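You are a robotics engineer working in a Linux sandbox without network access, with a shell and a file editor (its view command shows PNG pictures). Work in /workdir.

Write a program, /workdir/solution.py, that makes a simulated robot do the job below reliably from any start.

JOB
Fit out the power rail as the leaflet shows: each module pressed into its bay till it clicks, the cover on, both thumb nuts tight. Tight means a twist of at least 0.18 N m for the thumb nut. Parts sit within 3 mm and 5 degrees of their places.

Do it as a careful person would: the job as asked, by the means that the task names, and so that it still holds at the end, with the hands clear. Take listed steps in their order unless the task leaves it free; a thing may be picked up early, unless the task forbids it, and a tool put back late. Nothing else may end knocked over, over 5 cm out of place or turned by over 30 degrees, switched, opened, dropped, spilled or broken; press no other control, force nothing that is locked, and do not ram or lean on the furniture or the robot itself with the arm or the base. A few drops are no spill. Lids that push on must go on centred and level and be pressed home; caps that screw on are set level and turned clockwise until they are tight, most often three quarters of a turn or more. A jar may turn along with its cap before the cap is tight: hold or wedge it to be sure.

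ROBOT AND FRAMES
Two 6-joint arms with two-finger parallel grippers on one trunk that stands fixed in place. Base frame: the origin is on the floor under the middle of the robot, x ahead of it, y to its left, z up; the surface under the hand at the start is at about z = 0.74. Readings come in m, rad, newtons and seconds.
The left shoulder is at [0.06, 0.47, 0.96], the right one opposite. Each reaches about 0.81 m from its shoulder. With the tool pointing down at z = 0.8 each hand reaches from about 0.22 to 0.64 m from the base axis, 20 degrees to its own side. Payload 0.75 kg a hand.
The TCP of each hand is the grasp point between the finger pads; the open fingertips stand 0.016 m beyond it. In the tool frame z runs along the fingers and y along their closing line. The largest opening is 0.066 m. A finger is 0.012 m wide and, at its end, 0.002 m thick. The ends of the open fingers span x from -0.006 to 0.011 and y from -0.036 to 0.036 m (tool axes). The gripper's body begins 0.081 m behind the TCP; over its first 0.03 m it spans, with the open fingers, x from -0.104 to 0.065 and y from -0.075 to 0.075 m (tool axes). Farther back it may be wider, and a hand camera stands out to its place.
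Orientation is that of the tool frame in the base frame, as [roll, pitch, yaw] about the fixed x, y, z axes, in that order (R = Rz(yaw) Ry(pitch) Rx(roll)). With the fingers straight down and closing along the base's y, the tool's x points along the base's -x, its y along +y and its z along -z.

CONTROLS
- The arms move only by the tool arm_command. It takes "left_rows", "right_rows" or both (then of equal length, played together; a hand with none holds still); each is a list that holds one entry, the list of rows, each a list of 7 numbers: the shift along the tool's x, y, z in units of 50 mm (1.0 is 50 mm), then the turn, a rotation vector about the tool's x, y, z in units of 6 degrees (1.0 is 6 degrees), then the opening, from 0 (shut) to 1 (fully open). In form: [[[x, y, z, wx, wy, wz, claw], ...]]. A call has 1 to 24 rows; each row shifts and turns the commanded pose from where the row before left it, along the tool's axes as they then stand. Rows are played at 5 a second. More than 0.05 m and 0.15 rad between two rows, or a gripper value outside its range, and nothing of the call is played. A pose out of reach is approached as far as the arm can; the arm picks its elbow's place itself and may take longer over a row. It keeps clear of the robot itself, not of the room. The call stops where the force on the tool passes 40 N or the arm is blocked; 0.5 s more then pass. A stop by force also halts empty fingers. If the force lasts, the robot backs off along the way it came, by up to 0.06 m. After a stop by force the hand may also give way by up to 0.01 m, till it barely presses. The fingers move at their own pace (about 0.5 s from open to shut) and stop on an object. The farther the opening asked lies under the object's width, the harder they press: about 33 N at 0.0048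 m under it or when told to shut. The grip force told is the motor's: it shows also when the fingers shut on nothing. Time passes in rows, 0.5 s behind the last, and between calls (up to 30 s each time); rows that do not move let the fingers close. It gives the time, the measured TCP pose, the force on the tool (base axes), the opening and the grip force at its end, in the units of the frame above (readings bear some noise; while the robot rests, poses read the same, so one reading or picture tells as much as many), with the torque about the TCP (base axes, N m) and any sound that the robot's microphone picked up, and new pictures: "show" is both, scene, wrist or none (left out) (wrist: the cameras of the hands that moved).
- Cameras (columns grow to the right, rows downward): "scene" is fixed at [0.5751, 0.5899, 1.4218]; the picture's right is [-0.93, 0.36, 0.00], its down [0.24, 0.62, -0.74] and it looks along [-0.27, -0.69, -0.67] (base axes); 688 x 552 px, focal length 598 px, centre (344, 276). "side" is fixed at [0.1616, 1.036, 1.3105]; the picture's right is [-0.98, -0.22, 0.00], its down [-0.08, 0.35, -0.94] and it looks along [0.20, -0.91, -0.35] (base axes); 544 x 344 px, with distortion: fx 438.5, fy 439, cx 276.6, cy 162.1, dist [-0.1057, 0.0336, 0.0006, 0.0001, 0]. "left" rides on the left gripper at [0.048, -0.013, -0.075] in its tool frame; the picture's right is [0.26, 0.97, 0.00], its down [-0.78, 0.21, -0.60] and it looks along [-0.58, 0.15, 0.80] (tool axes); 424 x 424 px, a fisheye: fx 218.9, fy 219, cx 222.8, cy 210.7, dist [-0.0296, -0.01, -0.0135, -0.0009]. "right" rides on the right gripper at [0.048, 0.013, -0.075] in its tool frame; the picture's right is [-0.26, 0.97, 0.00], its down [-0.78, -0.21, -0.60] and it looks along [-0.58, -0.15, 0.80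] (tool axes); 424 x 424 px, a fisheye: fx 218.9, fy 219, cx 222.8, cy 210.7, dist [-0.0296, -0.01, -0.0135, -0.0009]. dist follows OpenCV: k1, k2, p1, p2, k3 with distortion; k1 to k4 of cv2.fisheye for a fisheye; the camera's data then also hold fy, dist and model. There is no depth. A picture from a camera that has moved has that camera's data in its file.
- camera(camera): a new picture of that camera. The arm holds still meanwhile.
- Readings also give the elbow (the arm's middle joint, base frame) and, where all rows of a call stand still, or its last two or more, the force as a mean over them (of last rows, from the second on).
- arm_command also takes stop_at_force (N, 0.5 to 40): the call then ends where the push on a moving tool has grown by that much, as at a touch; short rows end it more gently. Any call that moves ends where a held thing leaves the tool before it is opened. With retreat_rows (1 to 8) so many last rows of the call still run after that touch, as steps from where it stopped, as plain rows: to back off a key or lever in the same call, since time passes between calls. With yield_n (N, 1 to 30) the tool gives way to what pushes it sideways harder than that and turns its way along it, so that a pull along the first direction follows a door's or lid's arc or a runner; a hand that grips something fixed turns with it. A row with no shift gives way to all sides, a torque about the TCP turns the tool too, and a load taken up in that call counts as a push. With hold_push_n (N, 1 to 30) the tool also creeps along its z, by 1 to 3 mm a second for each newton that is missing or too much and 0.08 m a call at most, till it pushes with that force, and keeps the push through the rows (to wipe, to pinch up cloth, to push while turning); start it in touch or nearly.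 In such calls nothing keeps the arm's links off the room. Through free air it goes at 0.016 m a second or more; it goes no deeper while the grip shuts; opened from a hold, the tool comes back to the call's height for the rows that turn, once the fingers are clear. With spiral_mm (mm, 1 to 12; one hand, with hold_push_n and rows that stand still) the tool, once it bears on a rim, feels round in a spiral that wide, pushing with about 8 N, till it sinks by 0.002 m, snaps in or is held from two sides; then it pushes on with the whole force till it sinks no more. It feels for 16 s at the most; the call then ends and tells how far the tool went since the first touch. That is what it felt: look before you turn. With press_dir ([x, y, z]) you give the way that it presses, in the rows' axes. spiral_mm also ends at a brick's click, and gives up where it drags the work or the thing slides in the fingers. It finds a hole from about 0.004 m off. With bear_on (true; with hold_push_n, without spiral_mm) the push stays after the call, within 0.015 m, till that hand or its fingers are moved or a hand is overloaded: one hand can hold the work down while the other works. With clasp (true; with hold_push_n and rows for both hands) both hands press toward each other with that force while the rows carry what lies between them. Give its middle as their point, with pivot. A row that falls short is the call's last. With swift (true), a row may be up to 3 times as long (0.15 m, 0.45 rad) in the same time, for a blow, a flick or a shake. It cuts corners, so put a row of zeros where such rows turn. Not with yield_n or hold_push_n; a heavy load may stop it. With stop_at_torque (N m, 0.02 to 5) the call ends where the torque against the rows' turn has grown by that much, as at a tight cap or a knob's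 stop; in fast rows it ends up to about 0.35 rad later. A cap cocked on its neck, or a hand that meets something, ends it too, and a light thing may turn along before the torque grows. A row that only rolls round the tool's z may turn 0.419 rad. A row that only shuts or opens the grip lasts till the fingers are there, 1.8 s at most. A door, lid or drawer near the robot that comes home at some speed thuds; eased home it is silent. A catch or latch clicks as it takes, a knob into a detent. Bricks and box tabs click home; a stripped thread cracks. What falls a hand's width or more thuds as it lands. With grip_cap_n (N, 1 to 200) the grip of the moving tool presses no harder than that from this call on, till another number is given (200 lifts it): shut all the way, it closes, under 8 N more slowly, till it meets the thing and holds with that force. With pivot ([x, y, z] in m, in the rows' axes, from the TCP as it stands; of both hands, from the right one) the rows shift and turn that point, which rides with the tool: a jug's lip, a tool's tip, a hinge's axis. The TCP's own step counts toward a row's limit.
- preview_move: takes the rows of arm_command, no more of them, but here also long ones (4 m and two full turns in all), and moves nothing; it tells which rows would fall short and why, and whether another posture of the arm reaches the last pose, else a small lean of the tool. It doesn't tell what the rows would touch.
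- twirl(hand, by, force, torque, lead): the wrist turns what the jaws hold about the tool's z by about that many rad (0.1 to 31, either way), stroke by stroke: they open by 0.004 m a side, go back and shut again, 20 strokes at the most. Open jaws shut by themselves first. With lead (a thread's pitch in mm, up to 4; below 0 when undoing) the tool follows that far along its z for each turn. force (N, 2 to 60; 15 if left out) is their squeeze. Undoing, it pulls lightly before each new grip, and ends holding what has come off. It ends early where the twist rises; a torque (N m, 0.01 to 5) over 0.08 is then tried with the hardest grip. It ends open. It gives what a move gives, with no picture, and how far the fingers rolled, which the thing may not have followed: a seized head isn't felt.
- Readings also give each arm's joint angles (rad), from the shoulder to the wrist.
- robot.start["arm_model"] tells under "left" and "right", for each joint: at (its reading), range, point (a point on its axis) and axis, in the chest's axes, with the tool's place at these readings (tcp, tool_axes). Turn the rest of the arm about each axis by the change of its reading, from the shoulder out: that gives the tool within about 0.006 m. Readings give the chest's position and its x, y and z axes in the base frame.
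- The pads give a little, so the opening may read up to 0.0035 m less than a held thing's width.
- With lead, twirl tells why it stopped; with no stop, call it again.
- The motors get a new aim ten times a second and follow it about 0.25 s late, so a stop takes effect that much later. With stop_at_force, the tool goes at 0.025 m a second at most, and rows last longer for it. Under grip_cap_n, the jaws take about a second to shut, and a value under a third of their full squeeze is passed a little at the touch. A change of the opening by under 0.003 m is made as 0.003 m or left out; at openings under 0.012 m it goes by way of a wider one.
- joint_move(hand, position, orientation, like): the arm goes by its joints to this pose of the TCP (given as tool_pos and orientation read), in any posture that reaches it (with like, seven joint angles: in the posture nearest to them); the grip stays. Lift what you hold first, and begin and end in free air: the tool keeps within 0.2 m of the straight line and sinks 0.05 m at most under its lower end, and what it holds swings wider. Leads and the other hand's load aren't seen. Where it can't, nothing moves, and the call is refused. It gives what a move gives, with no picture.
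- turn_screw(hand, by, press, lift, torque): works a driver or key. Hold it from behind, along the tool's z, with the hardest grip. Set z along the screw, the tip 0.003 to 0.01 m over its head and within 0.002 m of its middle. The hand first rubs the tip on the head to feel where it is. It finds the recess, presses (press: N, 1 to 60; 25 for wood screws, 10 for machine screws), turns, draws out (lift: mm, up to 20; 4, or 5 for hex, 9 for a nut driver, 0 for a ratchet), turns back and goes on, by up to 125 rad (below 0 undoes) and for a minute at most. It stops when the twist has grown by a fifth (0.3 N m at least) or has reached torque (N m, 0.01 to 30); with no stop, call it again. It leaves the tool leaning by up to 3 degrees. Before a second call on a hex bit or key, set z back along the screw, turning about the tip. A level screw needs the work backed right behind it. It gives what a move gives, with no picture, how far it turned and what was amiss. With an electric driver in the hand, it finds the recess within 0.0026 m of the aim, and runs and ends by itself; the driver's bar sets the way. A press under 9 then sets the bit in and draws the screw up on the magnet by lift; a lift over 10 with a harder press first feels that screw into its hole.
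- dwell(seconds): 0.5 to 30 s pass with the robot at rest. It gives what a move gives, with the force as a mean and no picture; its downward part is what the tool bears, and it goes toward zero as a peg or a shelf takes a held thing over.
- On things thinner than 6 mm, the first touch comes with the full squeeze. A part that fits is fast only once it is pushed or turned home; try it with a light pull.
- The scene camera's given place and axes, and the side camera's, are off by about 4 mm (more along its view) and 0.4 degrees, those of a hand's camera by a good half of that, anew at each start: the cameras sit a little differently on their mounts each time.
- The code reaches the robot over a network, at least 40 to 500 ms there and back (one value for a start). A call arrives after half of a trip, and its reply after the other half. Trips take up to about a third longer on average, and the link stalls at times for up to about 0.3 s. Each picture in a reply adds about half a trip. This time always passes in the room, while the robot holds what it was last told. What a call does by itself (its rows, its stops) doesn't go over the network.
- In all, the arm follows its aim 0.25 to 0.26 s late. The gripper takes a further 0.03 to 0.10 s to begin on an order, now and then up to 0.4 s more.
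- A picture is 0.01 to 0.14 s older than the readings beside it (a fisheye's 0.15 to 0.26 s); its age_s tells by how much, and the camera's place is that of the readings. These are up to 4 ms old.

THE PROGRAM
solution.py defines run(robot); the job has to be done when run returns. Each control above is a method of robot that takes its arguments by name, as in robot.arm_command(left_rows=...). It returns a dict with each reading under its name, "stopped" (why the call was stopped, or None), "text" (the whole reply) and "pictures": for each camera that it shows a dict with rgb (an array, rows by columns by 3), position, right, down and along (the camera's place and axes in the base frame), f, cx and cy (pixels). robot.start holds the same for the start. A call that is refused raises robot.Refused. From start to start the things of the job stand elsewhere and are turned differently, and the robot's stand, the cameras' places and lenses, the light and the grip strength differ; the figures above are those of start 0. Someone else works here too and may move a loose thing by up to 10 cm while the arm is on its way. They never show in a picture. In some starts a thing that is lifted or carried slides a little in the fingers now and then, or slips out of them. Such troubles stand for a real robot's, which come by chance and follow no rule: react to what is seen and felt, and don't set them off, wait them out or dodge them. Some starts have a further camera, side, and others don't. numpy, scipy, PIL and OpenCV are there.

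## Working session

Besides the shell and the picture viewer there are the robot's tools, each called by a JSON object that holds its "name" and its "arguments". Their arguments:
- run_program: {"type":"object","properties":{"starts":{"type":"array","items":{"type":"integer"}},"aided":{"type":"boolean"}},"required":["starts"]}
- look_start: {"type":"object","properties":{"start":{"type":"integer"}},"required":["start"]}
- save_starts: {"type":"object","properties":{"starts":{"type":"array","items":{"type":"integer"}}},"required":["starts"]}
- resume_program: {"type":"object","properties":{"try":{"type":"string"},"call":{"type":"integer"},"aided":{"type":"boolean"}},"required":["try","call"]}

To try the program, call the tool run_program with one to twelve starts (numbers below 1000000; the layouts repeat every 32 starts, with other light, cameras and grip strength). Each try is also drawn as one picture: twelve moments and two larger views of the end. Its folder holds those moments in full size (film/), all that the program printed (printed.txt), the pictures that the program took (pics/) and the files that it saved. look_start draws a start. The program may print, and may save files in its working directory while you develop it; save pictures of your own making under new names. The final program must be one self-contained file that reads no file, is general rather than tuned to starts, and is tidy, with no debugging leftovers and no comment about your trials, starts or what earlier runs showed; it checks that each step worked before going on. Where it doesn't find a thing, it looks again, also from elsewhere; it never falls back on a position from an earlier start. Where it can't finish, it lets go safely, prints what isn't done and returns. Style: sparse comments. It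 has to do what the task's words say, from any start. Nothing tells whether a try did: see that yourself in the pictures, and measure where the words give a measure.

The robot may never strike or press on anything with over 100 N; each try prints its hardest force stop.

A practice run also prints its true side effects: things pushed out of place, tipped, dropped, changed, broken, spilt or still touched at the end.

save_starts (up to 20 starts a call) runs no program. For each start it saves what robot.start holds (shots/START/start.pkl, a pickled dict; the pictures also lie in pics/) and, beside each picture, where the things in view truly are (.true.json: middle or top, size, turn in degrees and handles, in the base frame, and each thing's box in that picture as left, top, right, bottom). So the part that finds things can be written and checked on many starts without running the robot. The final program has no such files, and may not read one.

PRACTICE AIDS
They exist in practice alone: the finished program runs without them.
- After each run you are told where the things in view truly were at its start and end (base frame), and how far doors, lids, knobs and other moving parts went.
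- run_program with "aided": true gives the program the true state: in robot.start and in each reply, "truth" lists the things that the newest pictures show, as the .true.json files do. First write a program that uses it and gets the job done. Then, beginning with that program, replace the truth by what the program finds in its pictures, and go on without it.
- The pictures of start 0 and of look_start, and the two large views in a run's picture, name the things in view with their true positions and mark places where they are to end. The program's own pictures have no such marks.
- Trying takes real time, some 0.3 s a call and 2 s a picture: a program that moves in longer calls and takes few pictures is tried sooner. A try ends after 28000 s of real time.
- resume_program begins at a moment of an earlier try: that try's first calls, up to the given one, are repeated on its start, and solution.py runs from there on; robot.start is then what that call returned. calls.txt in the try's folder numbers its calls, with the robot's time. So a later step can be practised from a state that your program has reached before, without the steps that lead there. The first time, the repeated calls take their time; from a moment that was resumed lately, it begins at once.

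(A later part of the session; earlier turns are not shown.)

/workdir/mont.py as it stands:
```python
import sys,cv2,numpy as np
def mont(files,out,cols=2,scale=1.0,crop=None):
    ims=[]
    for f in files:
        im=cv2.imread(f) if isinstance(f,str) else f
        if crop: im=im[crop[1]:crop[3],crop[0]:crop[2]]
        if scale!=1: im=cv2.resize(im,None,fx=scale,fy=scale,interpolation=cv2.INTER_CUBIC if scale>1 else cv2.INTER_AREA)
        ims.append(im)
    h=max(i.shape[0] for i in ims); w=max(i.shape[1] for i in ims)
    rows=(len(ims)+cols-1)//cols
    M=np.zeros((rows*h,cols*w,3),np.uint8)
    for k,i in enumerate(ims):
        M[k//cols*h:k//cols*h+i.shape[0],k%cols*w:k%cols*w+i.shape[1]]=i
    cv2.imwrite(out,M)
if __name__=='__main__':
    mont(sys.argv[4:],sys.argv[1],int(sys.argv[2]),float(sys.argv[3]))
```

{"name": "run_program", "arguments": {"starts": [224,225,227,228,229,231,234,236,245,246,251,255]}}

```text
start 224: the program ran to its end; ended at 1286 s after 754 calls; force stops 0; side effects: none; picture: runs/045_start224/film.png
truly, at the start (base frame, m): rail cover middle [0.435, -0.085, 0.766], turned -90.0 degrees; red switch module middle [0.394, -0.376, 0.773], turned -47.0 degrees; white mains module middle [0.377, 0.174, 0.77], turned 146.0 degrees; white mains module middle [0.583, -0.375, 0.773], turned -79.0 degrees; blue charging module middle [0.418, 0.098, 0.773], turned 93.0 degrees; thumb nut middle [0.553, 0.219, 0.758], turned -28.0 degrees; thumb nut middle [0.488, -0.409, 0.753], turned -177.0 degrees; gauge cap middle [0.483, -0.492, 0.766], turned 90.0 degrees; filler cap middle [0.408, -0.492, 0.748], turned 90.0 degrees; green cutting middle [0.46, -0.572, 0.794], turned 90.0 degrees; purple cutting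 middle [0.394, -0.572, 0.794], turned 170.0 degrees; power rail middle [0.553, -0.085, 0.781], turned -90.0 degrees; purple cutting middle [0.526, -0.572, 0.794], turned -110.0 degrees; power rail board middle [0.493, -0.085, 0.751], turned -90.0 degrees; green cutting middle [0.592, -0.572, 0.794], turned -30.0 degrees; cutting block middle [0.493, -0.572, 0.75], turned -90.0 degrees
truly, at the end (base frame, m): rail cover middle [0.547, -0.09, 0.8], turned -92.0 degrees; red switch module middle [0.551, -0.014, 0.781], turned -92.0 degrees; white mains module middle [0.549, -0.065, 0.781], turned -92.0 degrees; white mains module middle [0.547, -0.116, 0.781], turned -92.0 degrees; blue charging module middle [0.545, -0.166, 0.781], turned -92.0 degrees; thumb nut middle [0.552, 0.034, 0.812], turned -84.0 degrees; thumb nut middle [0.542, -0.214, 0.812], turned -29.0 degrees; filler cap middle [0.408, -0.492, 0.748], turned 90.0 degrees; purple cutting middle [0.394, -0.572, 0.794], turned 170.0 degrees; gauge cap middle [0.483, -0.492, 0.766], turned 90.0 degrees; green cutting middle [0.46, -0.572, 0.794], turned 90.0 degrees; purple cutting middle [0.526, -0.572, 0.794], turned -110.0 degrees; cutting block middle [0.493, -0.572, 0.75], turned -90.0 degrees; green cutting middle [0.592, -0.572, 0.794], turned -30.0 degrees; power rail board middle [0.495, -0.087, 0.751], turned -90.0 degrees; teal t-shirt middle [0.499, 0.71, 0.742], its own corners (two of the hem, then the upper outer ends) [[0.239, 0.528, 0.742], [0.239, 0.892, 0.743], [0.626, 0.985, 0.743], [0.626, 0.436, 0.743]], the middle of its top edge [0.723, 0.71, 0.742], 100% lying open
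The modules are home, the cover is on and both thumb nuts are tight.

start 225: the program ran to its end; ended at 1257 s after 801 calls; force stops 0; side effects: none; picture: runs/045_start225/film.png
truly, at the start (base frame, m): rail cover middle [0.385, -0.035, 0.766], turned -90.0 degrees; red switch module middle [0.471, -0.288, 0.773], turned -153.0 degrees; white mains module middle [0.418, 0.206, 0.773], turned -3.0 degrees; white mains module middle [0.352, -0.301, 0.773], turned 16.0 degrees; blue charging module middle [0.566, 0.192, 0.769], turned 125.0 degrees; thumb nut middle [0.49, 0.288, 0.748], turned -165.0 degrees; thumb nut middle [0.591, -0.292, 0.748], turned 111.0 degrees; power rail board middle [0.443, -0.035, 0.751], turned -90.0 degrees; power rail middle [0.503, -0.035, 0.781], turned -90.0 degrees; gauge cap middle [0.433, -0.442, 0.766], turned 90.0 degrees; filler cap middle [0.358, -0.442, 0.748], turned 90.0 degrees
truly, at the end (base frame, m): rail cover middle [0.505, -0.038, 0.8], turned -90.0 degrees; red switch module middle [0.506, 0.039, 0.781], turned -90.0 degrees; white mains module middle [0.506, -0.012, 0.781], turned -90.0 degrees; white mains module middle [0.505, -0.063, 0.781], turned -91.0 degrees; blue charging module middle [0.505, -0.114, 0.781], turned -90.0 degrees; thumb nut middle [0.505, 0.086, 0.812], turned 21.0 degrees; thumb nut middle [0.503, -0.162, 0.812], turned -154.0 degrees; purple cutting middle [0.344, -0.522, 0.794], turned 170.0 degrees; filler cap middle [0.358, -0.442, 0.748], turned 90.0 degrees; green cutting middle [0.41, -0.522, 0.794], turned 90.0 degrees; gauge cap middle [0.433, -0.442, 0.766], turned 90.0 degrees; purple cutting middle [0.476, -0.522, 0.794], turned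 -110.0 degrees; cutting block middle [0.443, -0.522, 0.75], turned -90.0 degrees; green cutting middle [0.542, -0.522, 0.794], turned -30.0 degrees; plant dome middle [0.533, -0.642, 0.786], turned 90.0 degrees; propagator deck middle [0.338, -0.762, 0.753], turned -90.0 degrees
The modules are home, the cover is on and both thumb nuts are tight.

start 227: the program ran to its end; ended at 1406 s after 814 calls; force stops 1, the hardest at 40 N; side effects: none; picture: runs/045_start227/film.png
truly, at the start (base frame, m): rail cover middle [0.385, -0.035, 0.766], turned -90.0 degrees; red switch module middle [0.485, -0.353, 0.771], turned -116.0 degrees; white mains module middle [0.314, 0.215, 0.768], turned 77.0 degrees; white mains module middle [0.544, -0.225, 0.773], turned -30.0 degrees; blue charging module middle [0.473, 0.183, 0.773], turned 113.0 degrees; thumb nut middle [0.469, 0.268, 0.758], turned -55.0 degrees; thumb nut middle [0.303, -0.328, 0.748], turned 104.0 degrees; power rail middle [0.503, -0.035, 0.781], turned -90.0 degrees; power rail board middle [0.443, -0.035, 0.751], turned -90.0 degrees; power rail leaflet middle [0.713, -0.097, 0.873], turned -91.0 degrees; gauge cap middle [0.433, -0.442, 0.766], turned 90.0 degrees; filler cap middle [0.358, -0.442, 0.748], turned 90.0 degrees; green cutting middle [0.41, -0.522, 0.794], turned 90.0 degrees; purple cutting middle [0.344, -0.522, 0.794], turned 170.0 degrees; purple cutting middle [0.476, -0.522, 0.794], turned -110.0 degrees; cutting block middle [0.443, -0.522, 0.75], turned -90.0 degrees
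truly, at the end (base frame, m): rail cover middle [0.498, -0.033, 0.8], turned -88.0 degrees; red switch module middle [0.497, 0.044, 0.781], turned -89.0 degrees; white mains module middle [0.5, -0.058, 0.781], turned -88.0 degrees; white mains module middle [0.498, -0.007, 0.781], turned -89.0 degrees; blue charging module middle [0.501, -0.109, 0.781], turned -89.0 degrees; thumb nut middle [0.495, 0.091, 0.812], turned 177.0 degrees; thumb nut middle [0.501, -0.156, 0.812], turned 51.0 degrees; purple cutting middle [0.344, -0.522, 0.794], turned 170.0 degrees; filler cap middle [0.358, -0.442, 0.748], turned 90.0 degrees; green cutting middle [0.41, -0.522, 0.794], turned 90.0 degrees; gauge cap middle [0.433, -0.442, 0.766], turned 90.0 degrees; purple cutting middle [0.476, -0.522, 0.794], turned -110.0 degrees; cutting block middle [0.443, -0.522, 0.75], turned -90.0 degrees; green cutting middle [0.542, -0.522, 0.794], turned -30.0 degrees; plant dome middle [0.533, -0.642, 0.786], turned 90.0 degrees; propagator deck middle [0.338, -0.762, 0.753], turned -90.0 degrees
Trying again, as the red module has slid in the fingers.
Trying again, as the white module has slid in the fingers.
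Trying again, as the blue module is not in the hand.
Trying again, as the thumb nut is not in the hand.
Trying again, as the thumb nut slipped out.
The modules are home, the cover is on and both thumb nuts are tight.

start 228: the program ran to its end; ended at 1447 s after 829 calls; force stops 0; side effects: none; picture: runs/045_start228/film.png
truly, at the start (base frame, m): rail cover middle [0.485, 0.015, 0.766], turned -90.0 degrees; red switch module middle [0.633, -0.204, 0.773], turned -12.0 degrees; white mains module middle [0.502, 0.24, 0.773], turned 7.0 degrees; white mains module middle [0.421, -0.252, 0.769], turned 162.0 degrees; blue charging module middle [0.416, 0.294, 0.769], turned 127.0 degrees; thumb nut middle [0.586, 0.339, 0.748], turned 163.0 degrees; thumb nut middle [0.506, -0.317, 0.753], turned 6.0 degrees; power rail board middle [0.543, 0.015, 0.751], turned -90.0 degrees; power rail middle [0.603, 0.015, 0.781], turned -90.0 degrees; filler cap middle [0.458, -0.392, 0.748], turned 90.0 degrees; gauge cap middle [0.533, -0.392, 0.766], turned 90.0 degrees
truly, at the end (base frame, m): rail cover middle [0.602, 0.005, 0.8], turned -92.0 degrees; red switch module middle [0.605, 0.081, 0.781], turned -92.0 degrees; white mains module middle [0.603, 0.03, 0.781], turned -92.0 degrees; white mains module middle [0.602, -0.021, 0.781], turned -92.0 degrees; blue charging module middle [0.6, -0.072, 0.781], turned -92.0 degrees; thumb nut middle [0.606, 0.129, 0.812], turned -108.0 degrees; thumb nut middle [0.597, -0.119, 0.812], turned 23.0 degrees; purple cutting middle [0.444, -0.472, 0.794], turned 170.0 degrees; filler cap middle [0.458, -0.392, 0.748], turned 90.0 degrees; green cutting middle [0.51, -0.472, 0.794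], turned 90.0 degrees; gauge cap middle [0.533, -0.392, 0.766], turned 90.0 degrees; purple cutting middle [0.576, -0.472, 0.794], turned -110.0 degrees; cutting block middle [0.543, -0.472, 0.75], turned -90.0 degrees; green cutting middle [0.642, -0.472, 0.794], turned -30.0 degrees; propagator deck middle [0.438, -0.712, 0.753], turned -90.0 degrees; plant dome middle [0.633, -0.592, 0.786], turned 90.0 degrees
Trying again, as the white module has slid in the fingers.
The modules are home, the cover is on and both thumb nuts are tight.

start 229: the program ran to its end; ended at 1896 s after 1046 calls; force stops 0; side effects: none; picture: runs/045_start229/film.png
truly, at the start (base frame, m): rail cover middle [0.485, -0.085, 0.766], turned -90.0 degrees; red switch module middle [0.449, -0.298, 0.773], turned -94.0 degrees; white mains module middle [0.484, 0.142, 0.773], turned -102.0 degrees; white mains module middle [0.467, -0.37, 0.773], turned 175.0 degrees; blue charging module middle [0.564, 0.218, 0.773], turned 13.0 degrees; thumb nut middle [0.657, 0.16, 0.751], turned 66.0 degrees; thumb nut middle [0.569, -0.385, 0.758], turned 132.0 degrees; power rail board middle [0.543, -0.085, 0.751], turned -90.0 degrees; power rail middle [0.603, -0.085, 0.781], turned -90.0 degrees
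truly, at the end (base frame, m): rail cover middle [0.589, -0.106, 0.8], turned -85.0 degrees; red switch module middle [0.583, -0.03, 0.781], turned -84.0 degrees; white mains module middle [0.588, -0.081, 0.781], turned -85.0 degrees; white mains module middle [0.593, -0.131, 0.781], turned -85.0 degrees; blue charging module middle [0.597, -0.182, 0.781], turned -85.0 degrees; thumb nut middle [0.577, 0.017, 0.812], turned 70.0 degrees; thumb nut middle [0.601, -0.23, 0.812], turned 132.0 degrees; purple cutting middle [0.444, -0.572, 0.794], turned 170.0 degrees; filler cap middle [0.452, -0.501, 0.748], turned 94.0 degrees; gauge cap middle [0.534, -0.493, 0.766], turned 89.0 degrees; green cutting middle [0.51, -0.573, 0.794], turned 90.0 degrees; purple cutting middle [0.576, -0.573, 0.794], turned -110.0 degrees; cutting block middle [0.543, -0.573, 0.75], turned -90.0 degrees; green cutting middle [0.642, -0.573, 0.794], turned -30.0 degrees
Trying again, as the white module slipped out.
Trying again, as the white module cannot be taken.
Trying again, as the right hand was stopped on its way.
Trying again, as the blue module slipped out.
The modules are home, the cover is on and both thumb nuts are tight.

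start 231: the program ran to its end; ended at 1223 s after 748 calls; force stops 0; side effects: none; picture: runs/045_start231/film.png
truly, at the start (base frame, m): rail cover middle [0.435, -0.135, 0.766], turned -90.0 degrees; red switch module middle [0.446, -0.38, 0.773], turned -1.0 degrees; white mains module middle [0.398, 0.169, 0.773], turned 35.0 degrees; white mains module middle [0.5, -0.462, 0.769], turned -48.0 degrees; blue charging module middle [0.456, 0.074, 0.773], turned 46.0 degrees; thumb nut middle [0.612, -0.197, 0.748], turned -99.0 degrees; thumb nut middle [0.506, -0.355, 0.758], turned -102.0 degrees; power rail board middle [0.493, -0.135, 0.751], turned -90.0 degrees; power rail middle [0.553, -0.135, 0.781], turned -90.0 degrees
truly, at the end (base frame, m): rail cover middle [0.54, -0.134, 0.8], turned -88.0 degrees; red switch module middle [0.539, -0.058, 0.781], turned -88.0 degrees; white mains module middle [0.541, -0.109, 0.781], turned -88.0 degrees; white mains module middle [0.542, -0.16, 0.781], turned -88.0 degrees; blue charging module middle [0.544, -0.211, 0.781], turned -88.0 degrees; thumb nut middle [0.536, -0.01, 0.812], turned -16.0 degrees; thumb nut middle [0.544, -0.258, 0.812], turned -163.0 degrees; filler cap middle [0.408, -0.542, 0.748], turned 90.0 degrees; purple cutting middle [0.394, -0.622, 0.794], turned 170.0 degrees; gauge cap middle [0.483, -0.542, 0.766], turned 90.0 degrees; green cutting middle [0.46, -0.622, 0.794], turned 90.0 degrees; purple cutting middle [0.526, -0.622, 0.794], turned -110.0 degrees; cutting block middle [0.493, -0.622, 0.75], turned -90.0 degrees; teal t-shirt middle [0.499, 0.66, 0.742], its own corners (two of the hem, then the upper outer ends) [[0.239, 0.478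, 0.742], [0.239, 0.842, 0.743], [0.626, 0.935, 0.743], [0.626, 0.386, 0.743]], the middle of its top edge [0.723, 0.66, 0.742], 100% lying open; power rail board middle [0.493, -0.134, 0.751], turned -90.0 degrees; green cutting middle [0.592, -0.622, 0.794], turned -30.0 degrees
The modules are home, the cover is on and both thumb nuts are tight.

start 234: the program ran to its end; ended at 1497 s after 816 calls; force stops 0; side effects: none; picture: runs/045_start234/film.png
truly, at the start (base frame, m): rail cover middle [0.435, 0.015, 0.766], turned -90.0 degrees; red switch module middle [0.478, -0.281, 0.773], turned -175.0 degrees; white mains module middle [0.496, 0.273, 0.773], turned 27.0 degrees; white mains module middle [0.572, -0.247, 0.773], turned -174.0 degrees; blue charging module middle [0.571, 0.294, 0.773], turned -121.0 degrees; thumb nut middle [0.365, 0.229, 0.753], turned -97.0 degrees; thumb nut middle [0.614, -0.182, 0.753], turned -83.0 degrees; power rail board middle [0.493, 0.015, 0.751], turned -90.0 degrees; power rail middle [0.553, 0.015, 0.781], turned -90.0 degrees
truly, at the end (base frame, m): rail cover middle [0.549, 0.017, 0.8], turned -88.0 degrees; red switch module middle [0.549, 0.094, 0.781], turned -88.0 degrees; white mains module middle [0.55, 0.043, 0.781], turned -89.0 degrees; white mains module middle [0.551, -0.008, 0.781], turned -89.0 degrees; blue charging module middle [0.553, -0.059, 0.781], turned -88.0 degrees; thumb nut middle [0.546, 0.142, 0.812], turned -47.0 degrees; thumb nut middle [0.552, -0.106, 0.812], turned 140.0 degrees; purple cutting middle [0.394, -0.472, 0.794], turned 170.0 degrees; filler cap middle [0.408, -0.392, 0.748], turned 90.0 degrees; green cutting middle [0.46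, -0.472, 0.794], turned 90.0 degrees; gauge cap middle [0.483, -0.392, 0.766], turned 90.0 degrees; purple cutting middle [0.526, -0.472, 0.794], turned -110.0 degrees; cutting block middle [0.493, -0.472, 0.75], turned -90.0 degrees; green cutting middle [0.592, -0.472, 0.794], turned -30.0 degrees; plant dome middle [0.583, -0.592, 0.786], turned 90.0 degrees; propagator deck middle [0.388, -0.712, 0.753], turned -90.0 degrees
Trying again, as the thumb nut slipped out.
Trying again, as the blue module has slid in the fingers.
The modules are home, the cover is on and both thumb nuts are tight.

start 236: the program ran to its end; ended at 1563 s after 809 calls; force stops 0; side effects: none; picture: runs/045_start236/film.png
truly, at the start (base frame, m): rail cover middle [0.435, -0.035, 0.766], turned -90.0 degrees; red switch module middle [0.521, -0.295, 0.773], turned -85.0 degrees; white mains module middle [0.407, 0.2, 0.773], turned 179.0 degrees; white mains module middle [0.397, -0.366, 0.768], turned 163.0 degrees; blue charging module middle [0.581, 0.238, 0.773], turned 121.0 degrees; thumb nut middle [0.423, 0.256, 0.758], turned -48.0 degrees; thumb nut middle [0.375, -0.135, 0.748], turned 14.0 degrees; power rail board middle [0.493, -0.035, 0.751], turned -90.0 degrees; power rail middle [0.553, -0.035, 0.781], turned -90.0 degrees
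truly, at the end (base frame, m): rail cover middle [0.547, -0.03, 0.8], turned -89.0 degrees; red switch module middle [0.548, 0.046, 0.781], turned -90.0 degrees; white mains module middle [0.548, -0.005, 0.781], turned -89.0 degrees; white mains module middle [0.549, -0.056, 0.781], turned -89.0 degrees; blue charging module middle [0.549, -0.107, 0.781], turned -90.0 degrees; thumb nut middle [0.546, 0.093, 0.812], turned 178.0 degrees; thumb nut middle [0.548, -0.155, 0.812], turned -111.0 degrees; purple cutting middle [0.394, -0.522, 0.794], turned 170.0 degrees; filler cap middle [0.408, -0.442, 0.748], turned 90.0 degrees; green cutting middle [0.46, -0.522, 0.794], turned 90.0 degrees; gauge cap middle [0.483, -0.442, 0.766], turned 90.0 degrees; purple cutting middle [0.526, -0.522, 0.794], turned -110.0 degrees; cutting block middle [0.493, -0.522, 0.75], turned -90.0 degrees; green cutting middle [0.592, -0.522, 0.794], turned -30.0 degrees; plant dome middle [0.583, -0.642, 0.786], turned 90.0 degrees; propagator deck middle [0.388, -0.762, 0.753], turned -90.0 degrees
The modules are home, the cover is on and both thumb nuts are tight.

start 245: the program ran to its end; ended at 1712 s after 931 calls; force stops 1, the hardest at 40 N; side effects: none; picture: runs/045_start245/film.png
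truly, at the start (base frame, m): rail cover middle [0.485, 0.015, 0.766], turned -90.0 degrees; red switch module middle [0.673, -0.206, 0.768], turned -97.0 degrees; white mains module middle [0.604, 0.252, 0.773], turned -75.0 degrees; white mains module middle [0.423, -0.19, 0.77], turned 53.0 degrees; blue charging module middle [0.48, 0.292, 0.773], turned -32.0 degrees; thumb nut middle [0.55, 0.31, 0.758], turned 88.0 degrees; thumb nut middle [0.604, -0.241, 0.758], turned 177.0 degrees; power rail board middle [0.543, 0.015, 0.751], turned -90.0 degrees; power rail middle [0.603, 0.015, 0.781], turned -90.0 degrees; teal t-shirt middle [0.549, 0.81, 0.742], its own corners (two of the hem, then the upper outer ends) [[0.289, 0.628, 0.742], [0.289, 0.992, 0.743], [0.676, 1.085, 0.743], [0.676, 0.536, 0.743]], the middle of its top edge [0.773, 0.81, 0.742], 100% lying open; filler cap middle [0.458, -0.392, 0.748], turned 90.0 degrees; gauge cap middle [0.533, -0.392, 0.766], turned 90.0 degrees; purple cutting middle [0.444, -0.472, 0.794], turned 170.0 degrees
truly, at the end (base frame, m): rail cover middle [0.601, -0.009, 0.8], turned -93.0 degrees; red switch module middle [0.606, 0.067, 0.781], turned -93.0 degrees; white mains module middle [0.603, 0.016, 0.781], turned -93.0 degrees; white mains module middle [0.6, -0.035, 0.781], turned -93.0 degrees; blue charging module middle [0.598, -0.085, 0.781], turned -93.0 degrees; thumb nut middle [0.607, 0.115, 0.812], turned 31.0 degrees; thumb nut middle [0.594, -0.133, 0.812], turned -165.0 degrees; purple cutting middle [0.444, -0.472, 0.794], turned 170.0 degrees; filler cap middle [0.458, -0.392, 0.748], turned 90.0 degrees; green cutting middle [0.51, -0.472, 0.794], turned 90.0 degrees; gauge cap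 middle [0.533, -0.392, 0.766], turned 90.0 degrees; cutting block middle [0.543, -0.472, 0.75], turned -90.0 degrees; purple cutting middle [0.576, -0.472, 0.794], turned -110.0 degrees; green cutting middle [0.642, -0.472, 0.794], turned -30.0 degrees; propagator deck middle [0.438, -0.712, 0.753], turned -90.0 degrees; plant dome middle [0.633, -0.592, 0.786], turned 90.0 degrees
Trying again, as the red module slipped out.
Trying again, as the white module is not in its bay.
Trying again, as the white module is not in its bay.
Trying again, as the white module is not in its bay.
Trying again, as the white module is not in its bay.
Trying again, as the white module is not in its bay.
Trying again, as the blue module has slid in the fingers.
Trying again, as the blue module has slid in the fingers.
The modules are home, the cover is on and both thumb nuts are tight.

start 246: the program ran to its end; ended at 1345 s after 926 calls; force stops 0; side effects: none; picture: runs/045_start246/film.png
truly, at the start (base frame, m): rail cover middle [0.485, -0.135, 0.766], turned -90.0 degrees; red switch module middle [0.611, -0.431, 0.773], turned 161.0 degrees; white mains module middle [0.448, 0.104, 0.773], turned -69.0 degrees; white mains module middle [0.46, -0.353, 0.773], turned 143.0 degrees; blue charging module middle [0.516, 0.193, 0.769], turned -113.0 degrees; thumb nut middle [0.61, 0.138, 0.758], turned 34.0 degrees; thumb nut middle [0.576, -0.337, 0.758], turned -152.0 degrees; power rail board middle [0.543, -0.135, 0.751], turned -90.0 degrees; power rail middle [0.603, -0.135, 0.781], turned -90.0 degrees
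truly, at the end (base frame, m): rail cover middle [0.597, -0.134, 0.8], turned -88.0 degrees; red switch module middle [0.596, -0.058, 0.781], turned -88.0 degrees; white mains module middle [0.598, -0.109, 0.781], turned -88.0 degrees; white mains module middle [0.599, -0.16, 0.781], turned -88.0 degrees; blue charging module middle [0.601, -0.211, 0.781], turned -88.0 degrees; thumb nut middle [0.593, -0.01, 0.812], turned -23.0 degrees; thumb nut middle [0.601, -0.258, 0.812], turned 108.0 degrees; filler cap middle [0.458, -0.542, 0.748], turned 90.0 degrees; purple cutting middle [0.444, -0.622, 0.794], turned 170.0 degrees; gauge cap middle [0.533, -0.542, 0.766], turned 90.0 degrees; green cutting middle [0.51, -0.622, 0.794], turned 90.0 degrees; purple cutting middle [0.576, -0.622, 0.794], turned -110.0 degrees; cutting block middle [0.543, -0.622, 0.75], turned -90.0 degrees; teal t-shirt middle [0.549, 0.66, 0.742], its own corners (two of the hem, then the upper outer ends) [[0.289, 0.478, 0.742], [0.289, 0.842, 0.743], [0.676, 0.935, 0.743], [0.676, 0.386, 0.743]], the middle of its top edge [0.773, 0.66, 0.742], 100% lying open; power rail board middle [0.545, -0.134, 0.751], turned -90.0 degrees; power rail middle [0.597, -0.134, 0.781], turned -88.0 degrees
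The modules are home, the cover is on and both thumb nuts are tight.

start 251: the program ran to its end; ended at 1424 s after 843 calls; force stops 0; side effects: none; picture: runs/045_start251/film.png
truly, at the start (base frame, m): rail cover middle [0.435, -0.135, 0.766], turned -90.0 degrees; red switch module middle [0.571, -0.332, 0.773], turned -176.0 degrees; white mains module middle [0.551, 0.166, 0.773], turned 118.0 degrees; white mains module middle [0.494, -0.407, 0.773], turned 120.0 degrees; blue charging module middle [0.44, 0.169, 0.773], turned 84.0 degrees; thumb nut middle [0.378, 0.166, 0.75], turned 25.0 degrees; thumb nut middle [0.495, -0.258, 0.758], turned 96.0 degrees; power rail board middle [0.493, -0.135, 0.751], turned -90.0 degrees; power rail middle [0.553, -0.135, 0.781], turned -90.0 degrees
truly, at the end (base frame, m): rail cover middle [0.547, -0.132, 0.8], turned -88.0 degrees; red switch module middle [0.546, -0.055, 0.781], turned -88.0 degrees; white mains module middle [0.548, -0.106, 0.781], turned -88.0 degrees; white mains module middle [0.55, -0.157, 0.781], turned -88.0 degrees; blue charging module middle [0.552, -0.208, 0.781], turned -88.0 degrees; thumb nut middle [0.543, -0.008, 0.812], turned 173.0 degrees; thumb nut middle [0.552, -0.256, 0.812], turned 79.0 degrees; filler cap middle [0.408, -0.542, 0.748], turned 90.0 degrees; purple cutting middle [0.394, -0.622, 0.794], turned 170.0 degrees; gauge cap middle [0.483, -0.542, 0.766], turned 90.0 degrees; green cutting middle [0.46, -0.622, 0.794], turned 90.0 degrees; purple cutting middle [0.526, -0.622, 0.794], turned -110.0 degrees; cutting block middle [0.493, -0.622, 0.75], turned -90.0 degrees; power rail board middle [0.494, -0.133, 0.751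], turned -90.0 degrees; teal t-shirt middle [0.499, 0.66, 0.742], its own corners (two of the hem, then the upper outer ends) [[0.239, 0.478, 0.742], [0.239, 0.842, 0.743], [0.626, 0.935, 0.743], [0.626, 0.386, 0.743]], the middle of its top edge [0.723, 0.66, 0.742], 100% lying open; green cutting middle [0.592, -0.622, 0.794], turned -30.0 degrees
The modules are home, the cover is on and both thumb nuts are tight.

start 255: the program ran to its end; ended at 1655 s after 842 calls; force stops 0; side effects: none; picture: runs/045_start255/film.png
truly, at the start (base frame, m): rail cover middle [0.385, -0.035, 0.766], turned -90.0 degrees; red switch module middle [0.396, -0.306, 0.773], turned 0.0 degrees; white mains module middle [0.534, 0.216, 0.773], turned -101.0 degrees; white mains module middle [0.479, -0.307, 0.773], turned -98.0 degrees; blue charging module middle [0.35, 0.157, 0.773], turned -77.0 degrees; thumb nut middle [0.563, 0.068, 0.748], turned -113.0 degrees; thumb nut middle [0.328, -0.247, 0.75], turned 99.0 degrees; power rail board middle [0.443, -0.035, 0.751], turned -90.0 degrees; power rail middle [0.503, -0.035, 0.781], turned -90.0 degrees; power rail leaflet middle [0.706, -0.055, 0.873], turned -90.0 degrees; gauge cap middle [0.433, -0.442, 0.766], turned 90.0 degrees; filler cap middle [0.358, -0.442, 0.748], turned 90.0 degrees
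truly, at the end (base frame, m): rail cover middle [0.496, -0.055, 0.8], turned -92.0 degrees; red switch module middle [0.501, 0.022, 0.781], turned -93.0 degrees; white mains module middle [0.498, -0.029, 0.781], turned -93.0 degrees; white mains module middle [0.496, -0.08, 0.781], turned -93.0 degrees; blue charging module middle [0.494, -0.131, 0.781], turned -93.0 degrees; thumb nut middle [0.501, 0.069, 0.812], turned -170.0 degrees; thumb nut middle [0.49, -0.178, 0.812], turned -155.0 degrees; purple cutting middle [0.344, -0.522, 0.794], turned 170.0 degrees; filler cap middle [0.358, -0.442, 0.748], turned 90.0 degrees; green cutting middle [0.41, -0.522, 0.794], turned 90.0 degrees; gauge cap middle [0.433, -0.442, 0.766], turned 90.0 degrees; purple cutting middle [0.476, -0.522, 0.794], turned -110.0 degrees; cutting block middle [0.443, -0.522, 0.75], turned -90.0 degrees; green cutting middle [0.542, -0.522, 0.794], turned -30.0 degrees; plant dome middle [0.533, -0.642, 0.786], turned 90.0 degrees; propagator deck middle [0.338, -0.762, 0.753], turned -90.0 degrees
Trying again, as the red module slipped out.
Trying again, as the white module has slid in the fingers.
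Trying again, as the thumb nut does not go onto its stud.
The modules are home, the cover is on and both thumb nuts are tight.
```

```bash
cd /workdir; python3 - <<'EOF'
import glob,cv2,numpy as np
from mont import mont
ims=[]
for d in sorted(glob.glob('runs/045_*')):
    f=sorted(glob.glob(d+'/pics/*.png'),key=lambda p:int(p.split('/')[-1].split('_')[0]))[-1]
    im=cv2.resize(cv2.imread(f)[55:190,60:400],None,fx=1.7,fy=1.7,interpolation=cv2.INTER_CUBIC)
    cv2.putText(im,d[-3:],(5,22),0,.7,(0,255,255),2); ims.append(im)
mont(ims,'v/end045.png',3)
EOF
grep -v "s arm_command$\|s camera$" runs/045_start{227,229,245}/calls.txt | cut -c1-220 | head; cat runs/04[45]_*/printed.txt | sed 's/red \|white \|blue //' | sort | uniq -c | sort -rn; grep -l Trying runs/04[45]_*/printed.txt | wc -l; grep -l "slipped out" runs/04[45]_*/printed.txt | wc -l
```

```text
     24 The modules are home, the cover is on and both thumb nuts are tight.
     14 Trying again, as the module has slid in the fingers.
      8 Trying again, as the module slipped out.
      5 Trying again, as the module is not in its bay.
      3 Trying again, as the thumb nut slipped out.
      2 Trying again, as the module does not go into its bay.
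      1 Trying again, as the thumb nut is not in the hand.
      1 Trying again, as the thumb nut does not go onto its stud.
      1 Trying again, as the right hand was stopped on its way.
      1 Trying again, as the module is not in the hand.
      1 Trying again, as the module cannot be taken.
      1 Trying again, as the module cannot be taken in the right way.
14
9
```

View /workdir/v/end045.png

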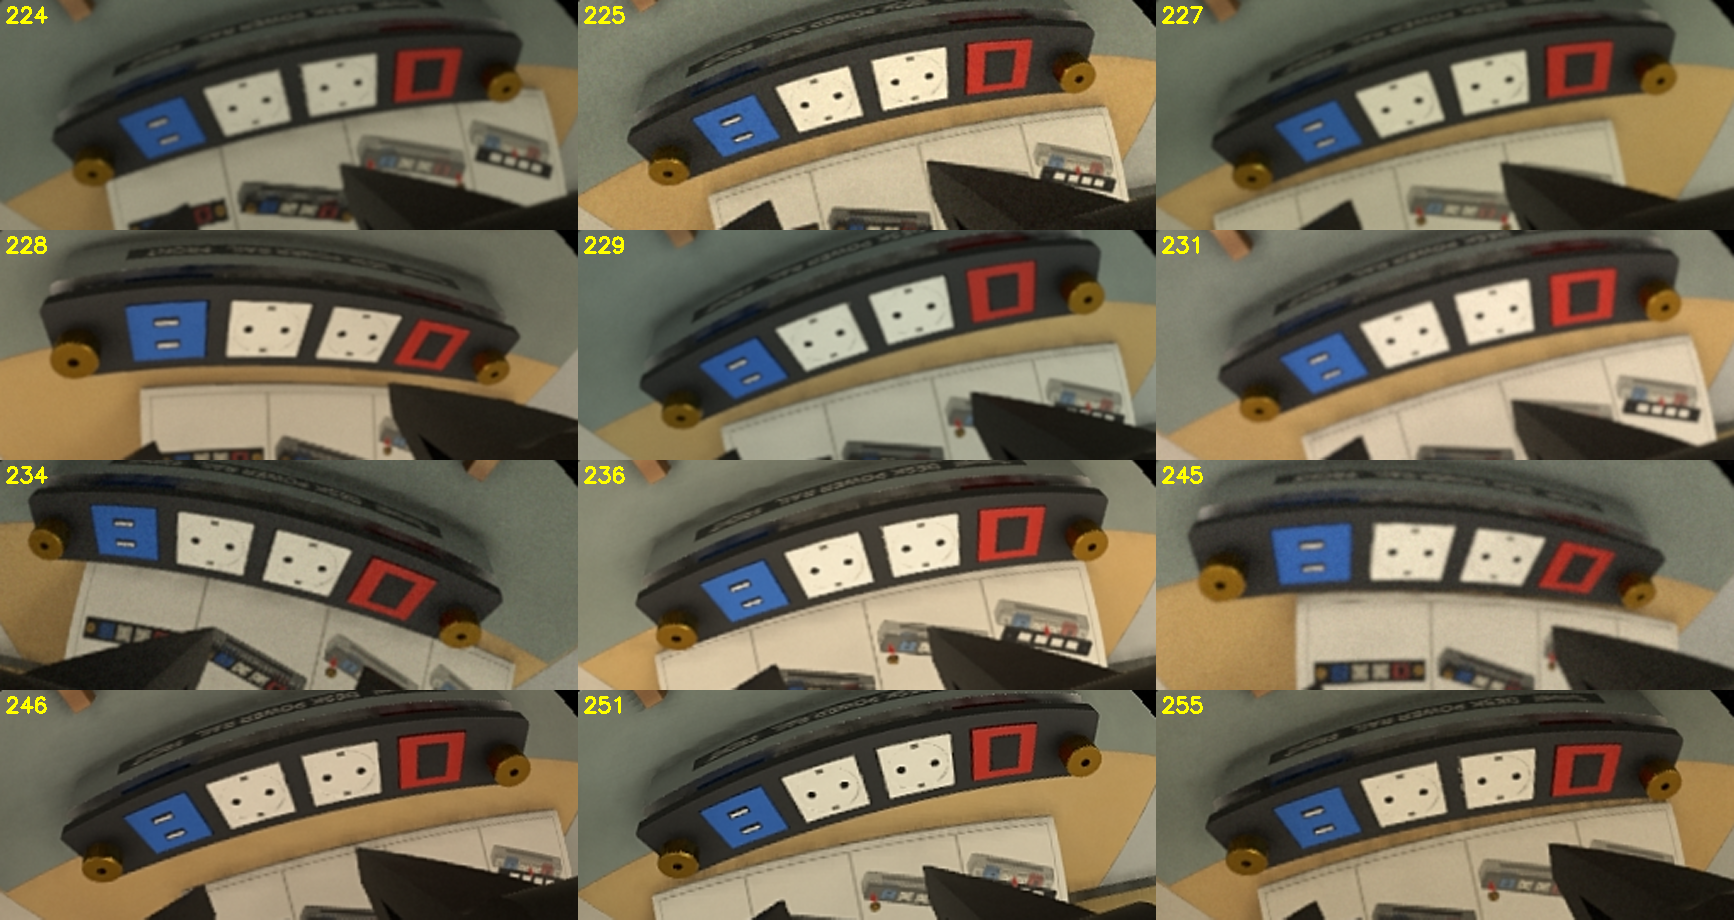

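View /workdir/runs/045_start229/film.png

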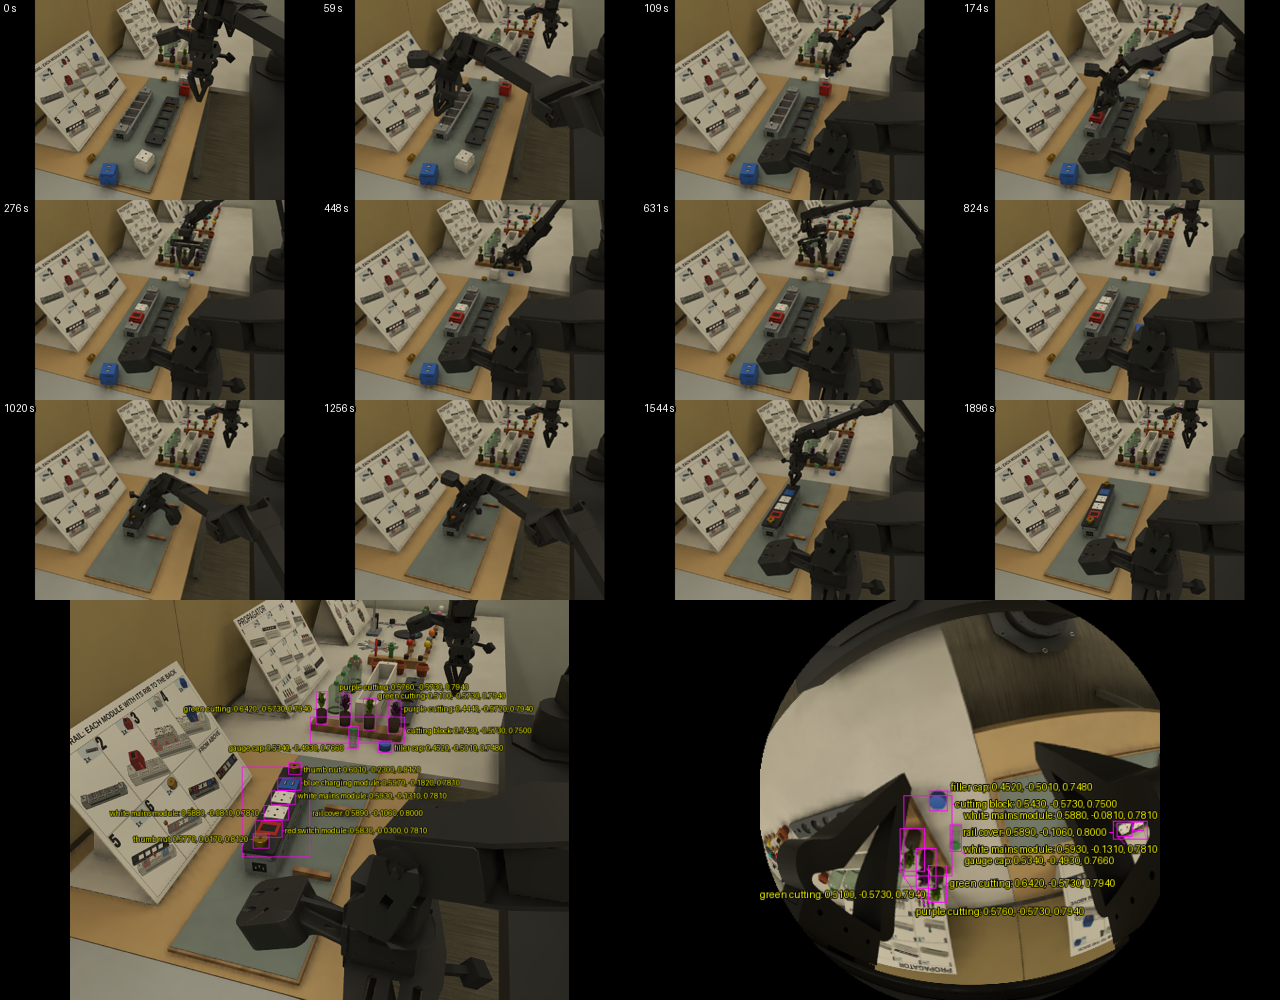

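```bash
cd /workdir && python3 - <<'EOF'
import glob,cv2,numpy as np
from mont import mont
fs=sorted(glob.glob('runs/045_start245/pics/*.png'),key=lambda p:int(p.split('/')[-1].split('_')[0]))
n=lambda p:int(p.split('/')[-1].split('_')[0])
print(' '.join(f"{n(f)}{f.split('_')[-1][0]}" for f in fs if 150<n(f)<620))
ims=[]
for f in [f for f in fs if 200<n(f)<470][:70]:
    im=cv2.resize(cv2.imread(f)[30:300,70:370],None,fx=.55,fy=.55,interpolation=cv2.INTER_AREA)
    cv2.putText(im,str(n(f)),(3,14),0,.5,(0,255,255),2); ims.append(im)
mont(ims,'v/a.png',10)
EOF
```

```text
153l 164l 168l 175l 177l 187l 193l 198l 205r 209l 211l 217r 221l 223l 225l 232r 235l 239r 241r 244l 247r 251l 253l 259r 263l 265l 271r 275l 279l 286l 289l 297l 303l 319r 324r 331r 334r 345r 350r 365l 368l 373l 383r 389r 391r 402r 404r 407r 414r 416r 427r 429r 432r 437r 440r 446r 451r 464l 468r 475r 477r 482r 488l 491l 494l 501l 503l 512l 528l 534l 540l 547l 553l 559l 567l 573l 581l 588l 597l 603l 610l
```

View /workdir/v/a.png

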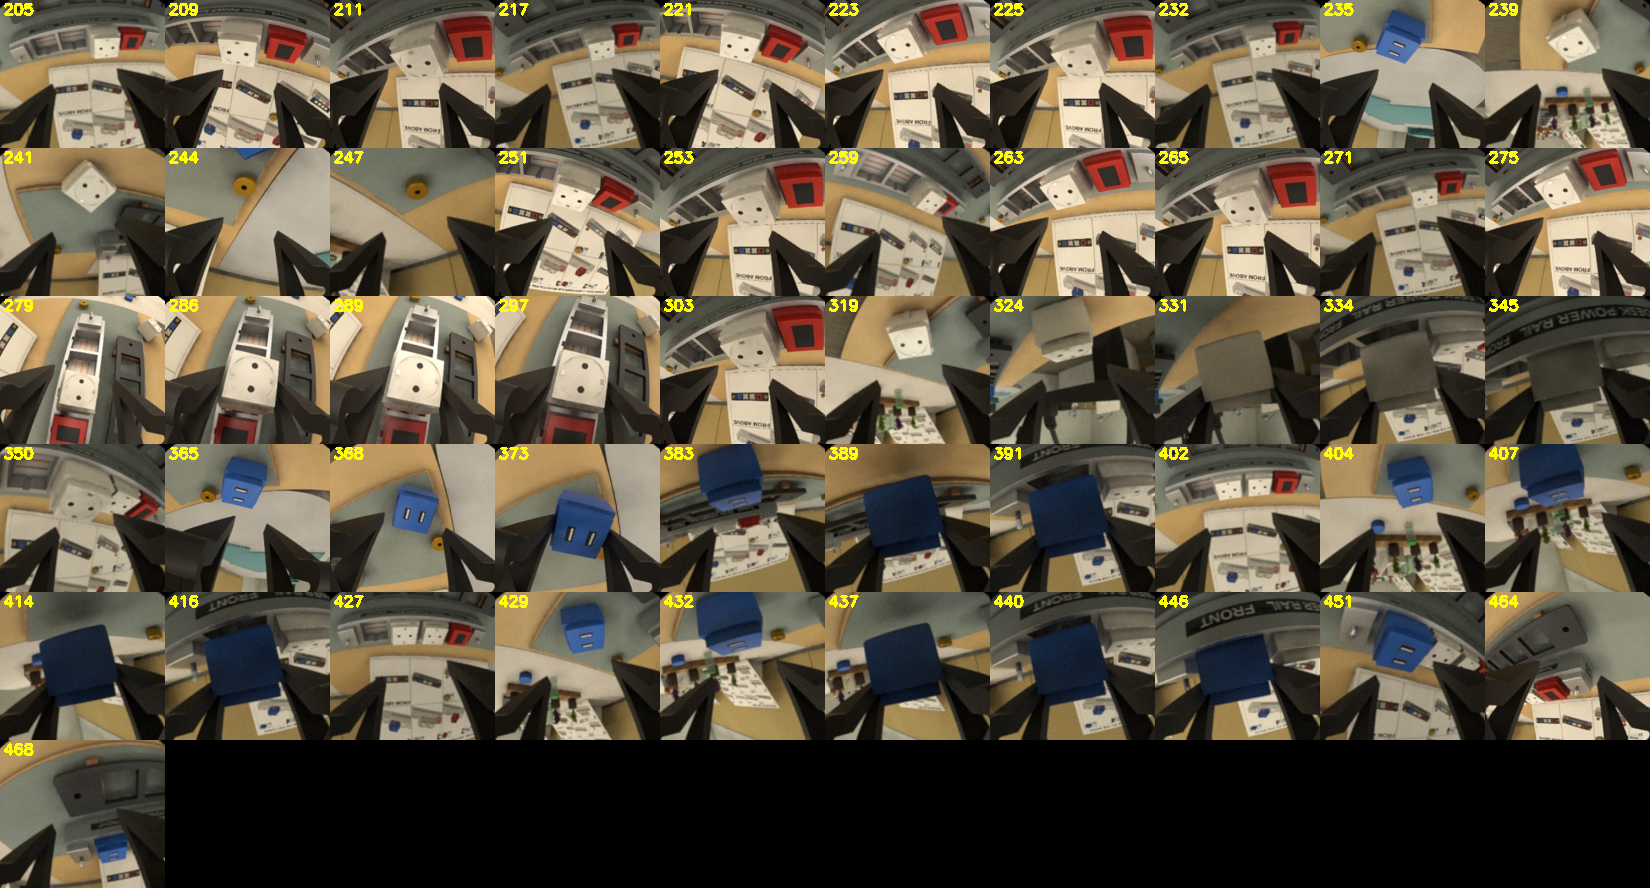

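```bash
cd /workdir && for d in runs/04[45]_*; do cmp -s solution.py $d/solution.py || echo "differs: $d"; done; ls -d runs/04[45]_* | wc -l; python3 -m py_compile solution.py && grep -n "^import\|^from\|print(" solution.py; grep -nE "note\(|keep\(|checkpoint|DEV|pickle|truth|/workdir|[^.a-z_]open\(" solution.py
```

```text
24
2:import copy
3:import itertools
4:import math
6:import cv2
7:import numpy as np
8:from scipy.optimize import least_squares
9:from scipy.spatial.transform import Rotation
2325:                print(f"Trying again, as {trouble}.")
2363:        print("The modules are home, the cover is on and both thumb nuts are tight.")
2365:        print(f"Stopped, as {trouble}. Not done: {', '.join(step[0] for step in todo)}.")
2369:        print(f"The hands are not back at rest, as {trouble}.")
813:    def open(self, gap):
```

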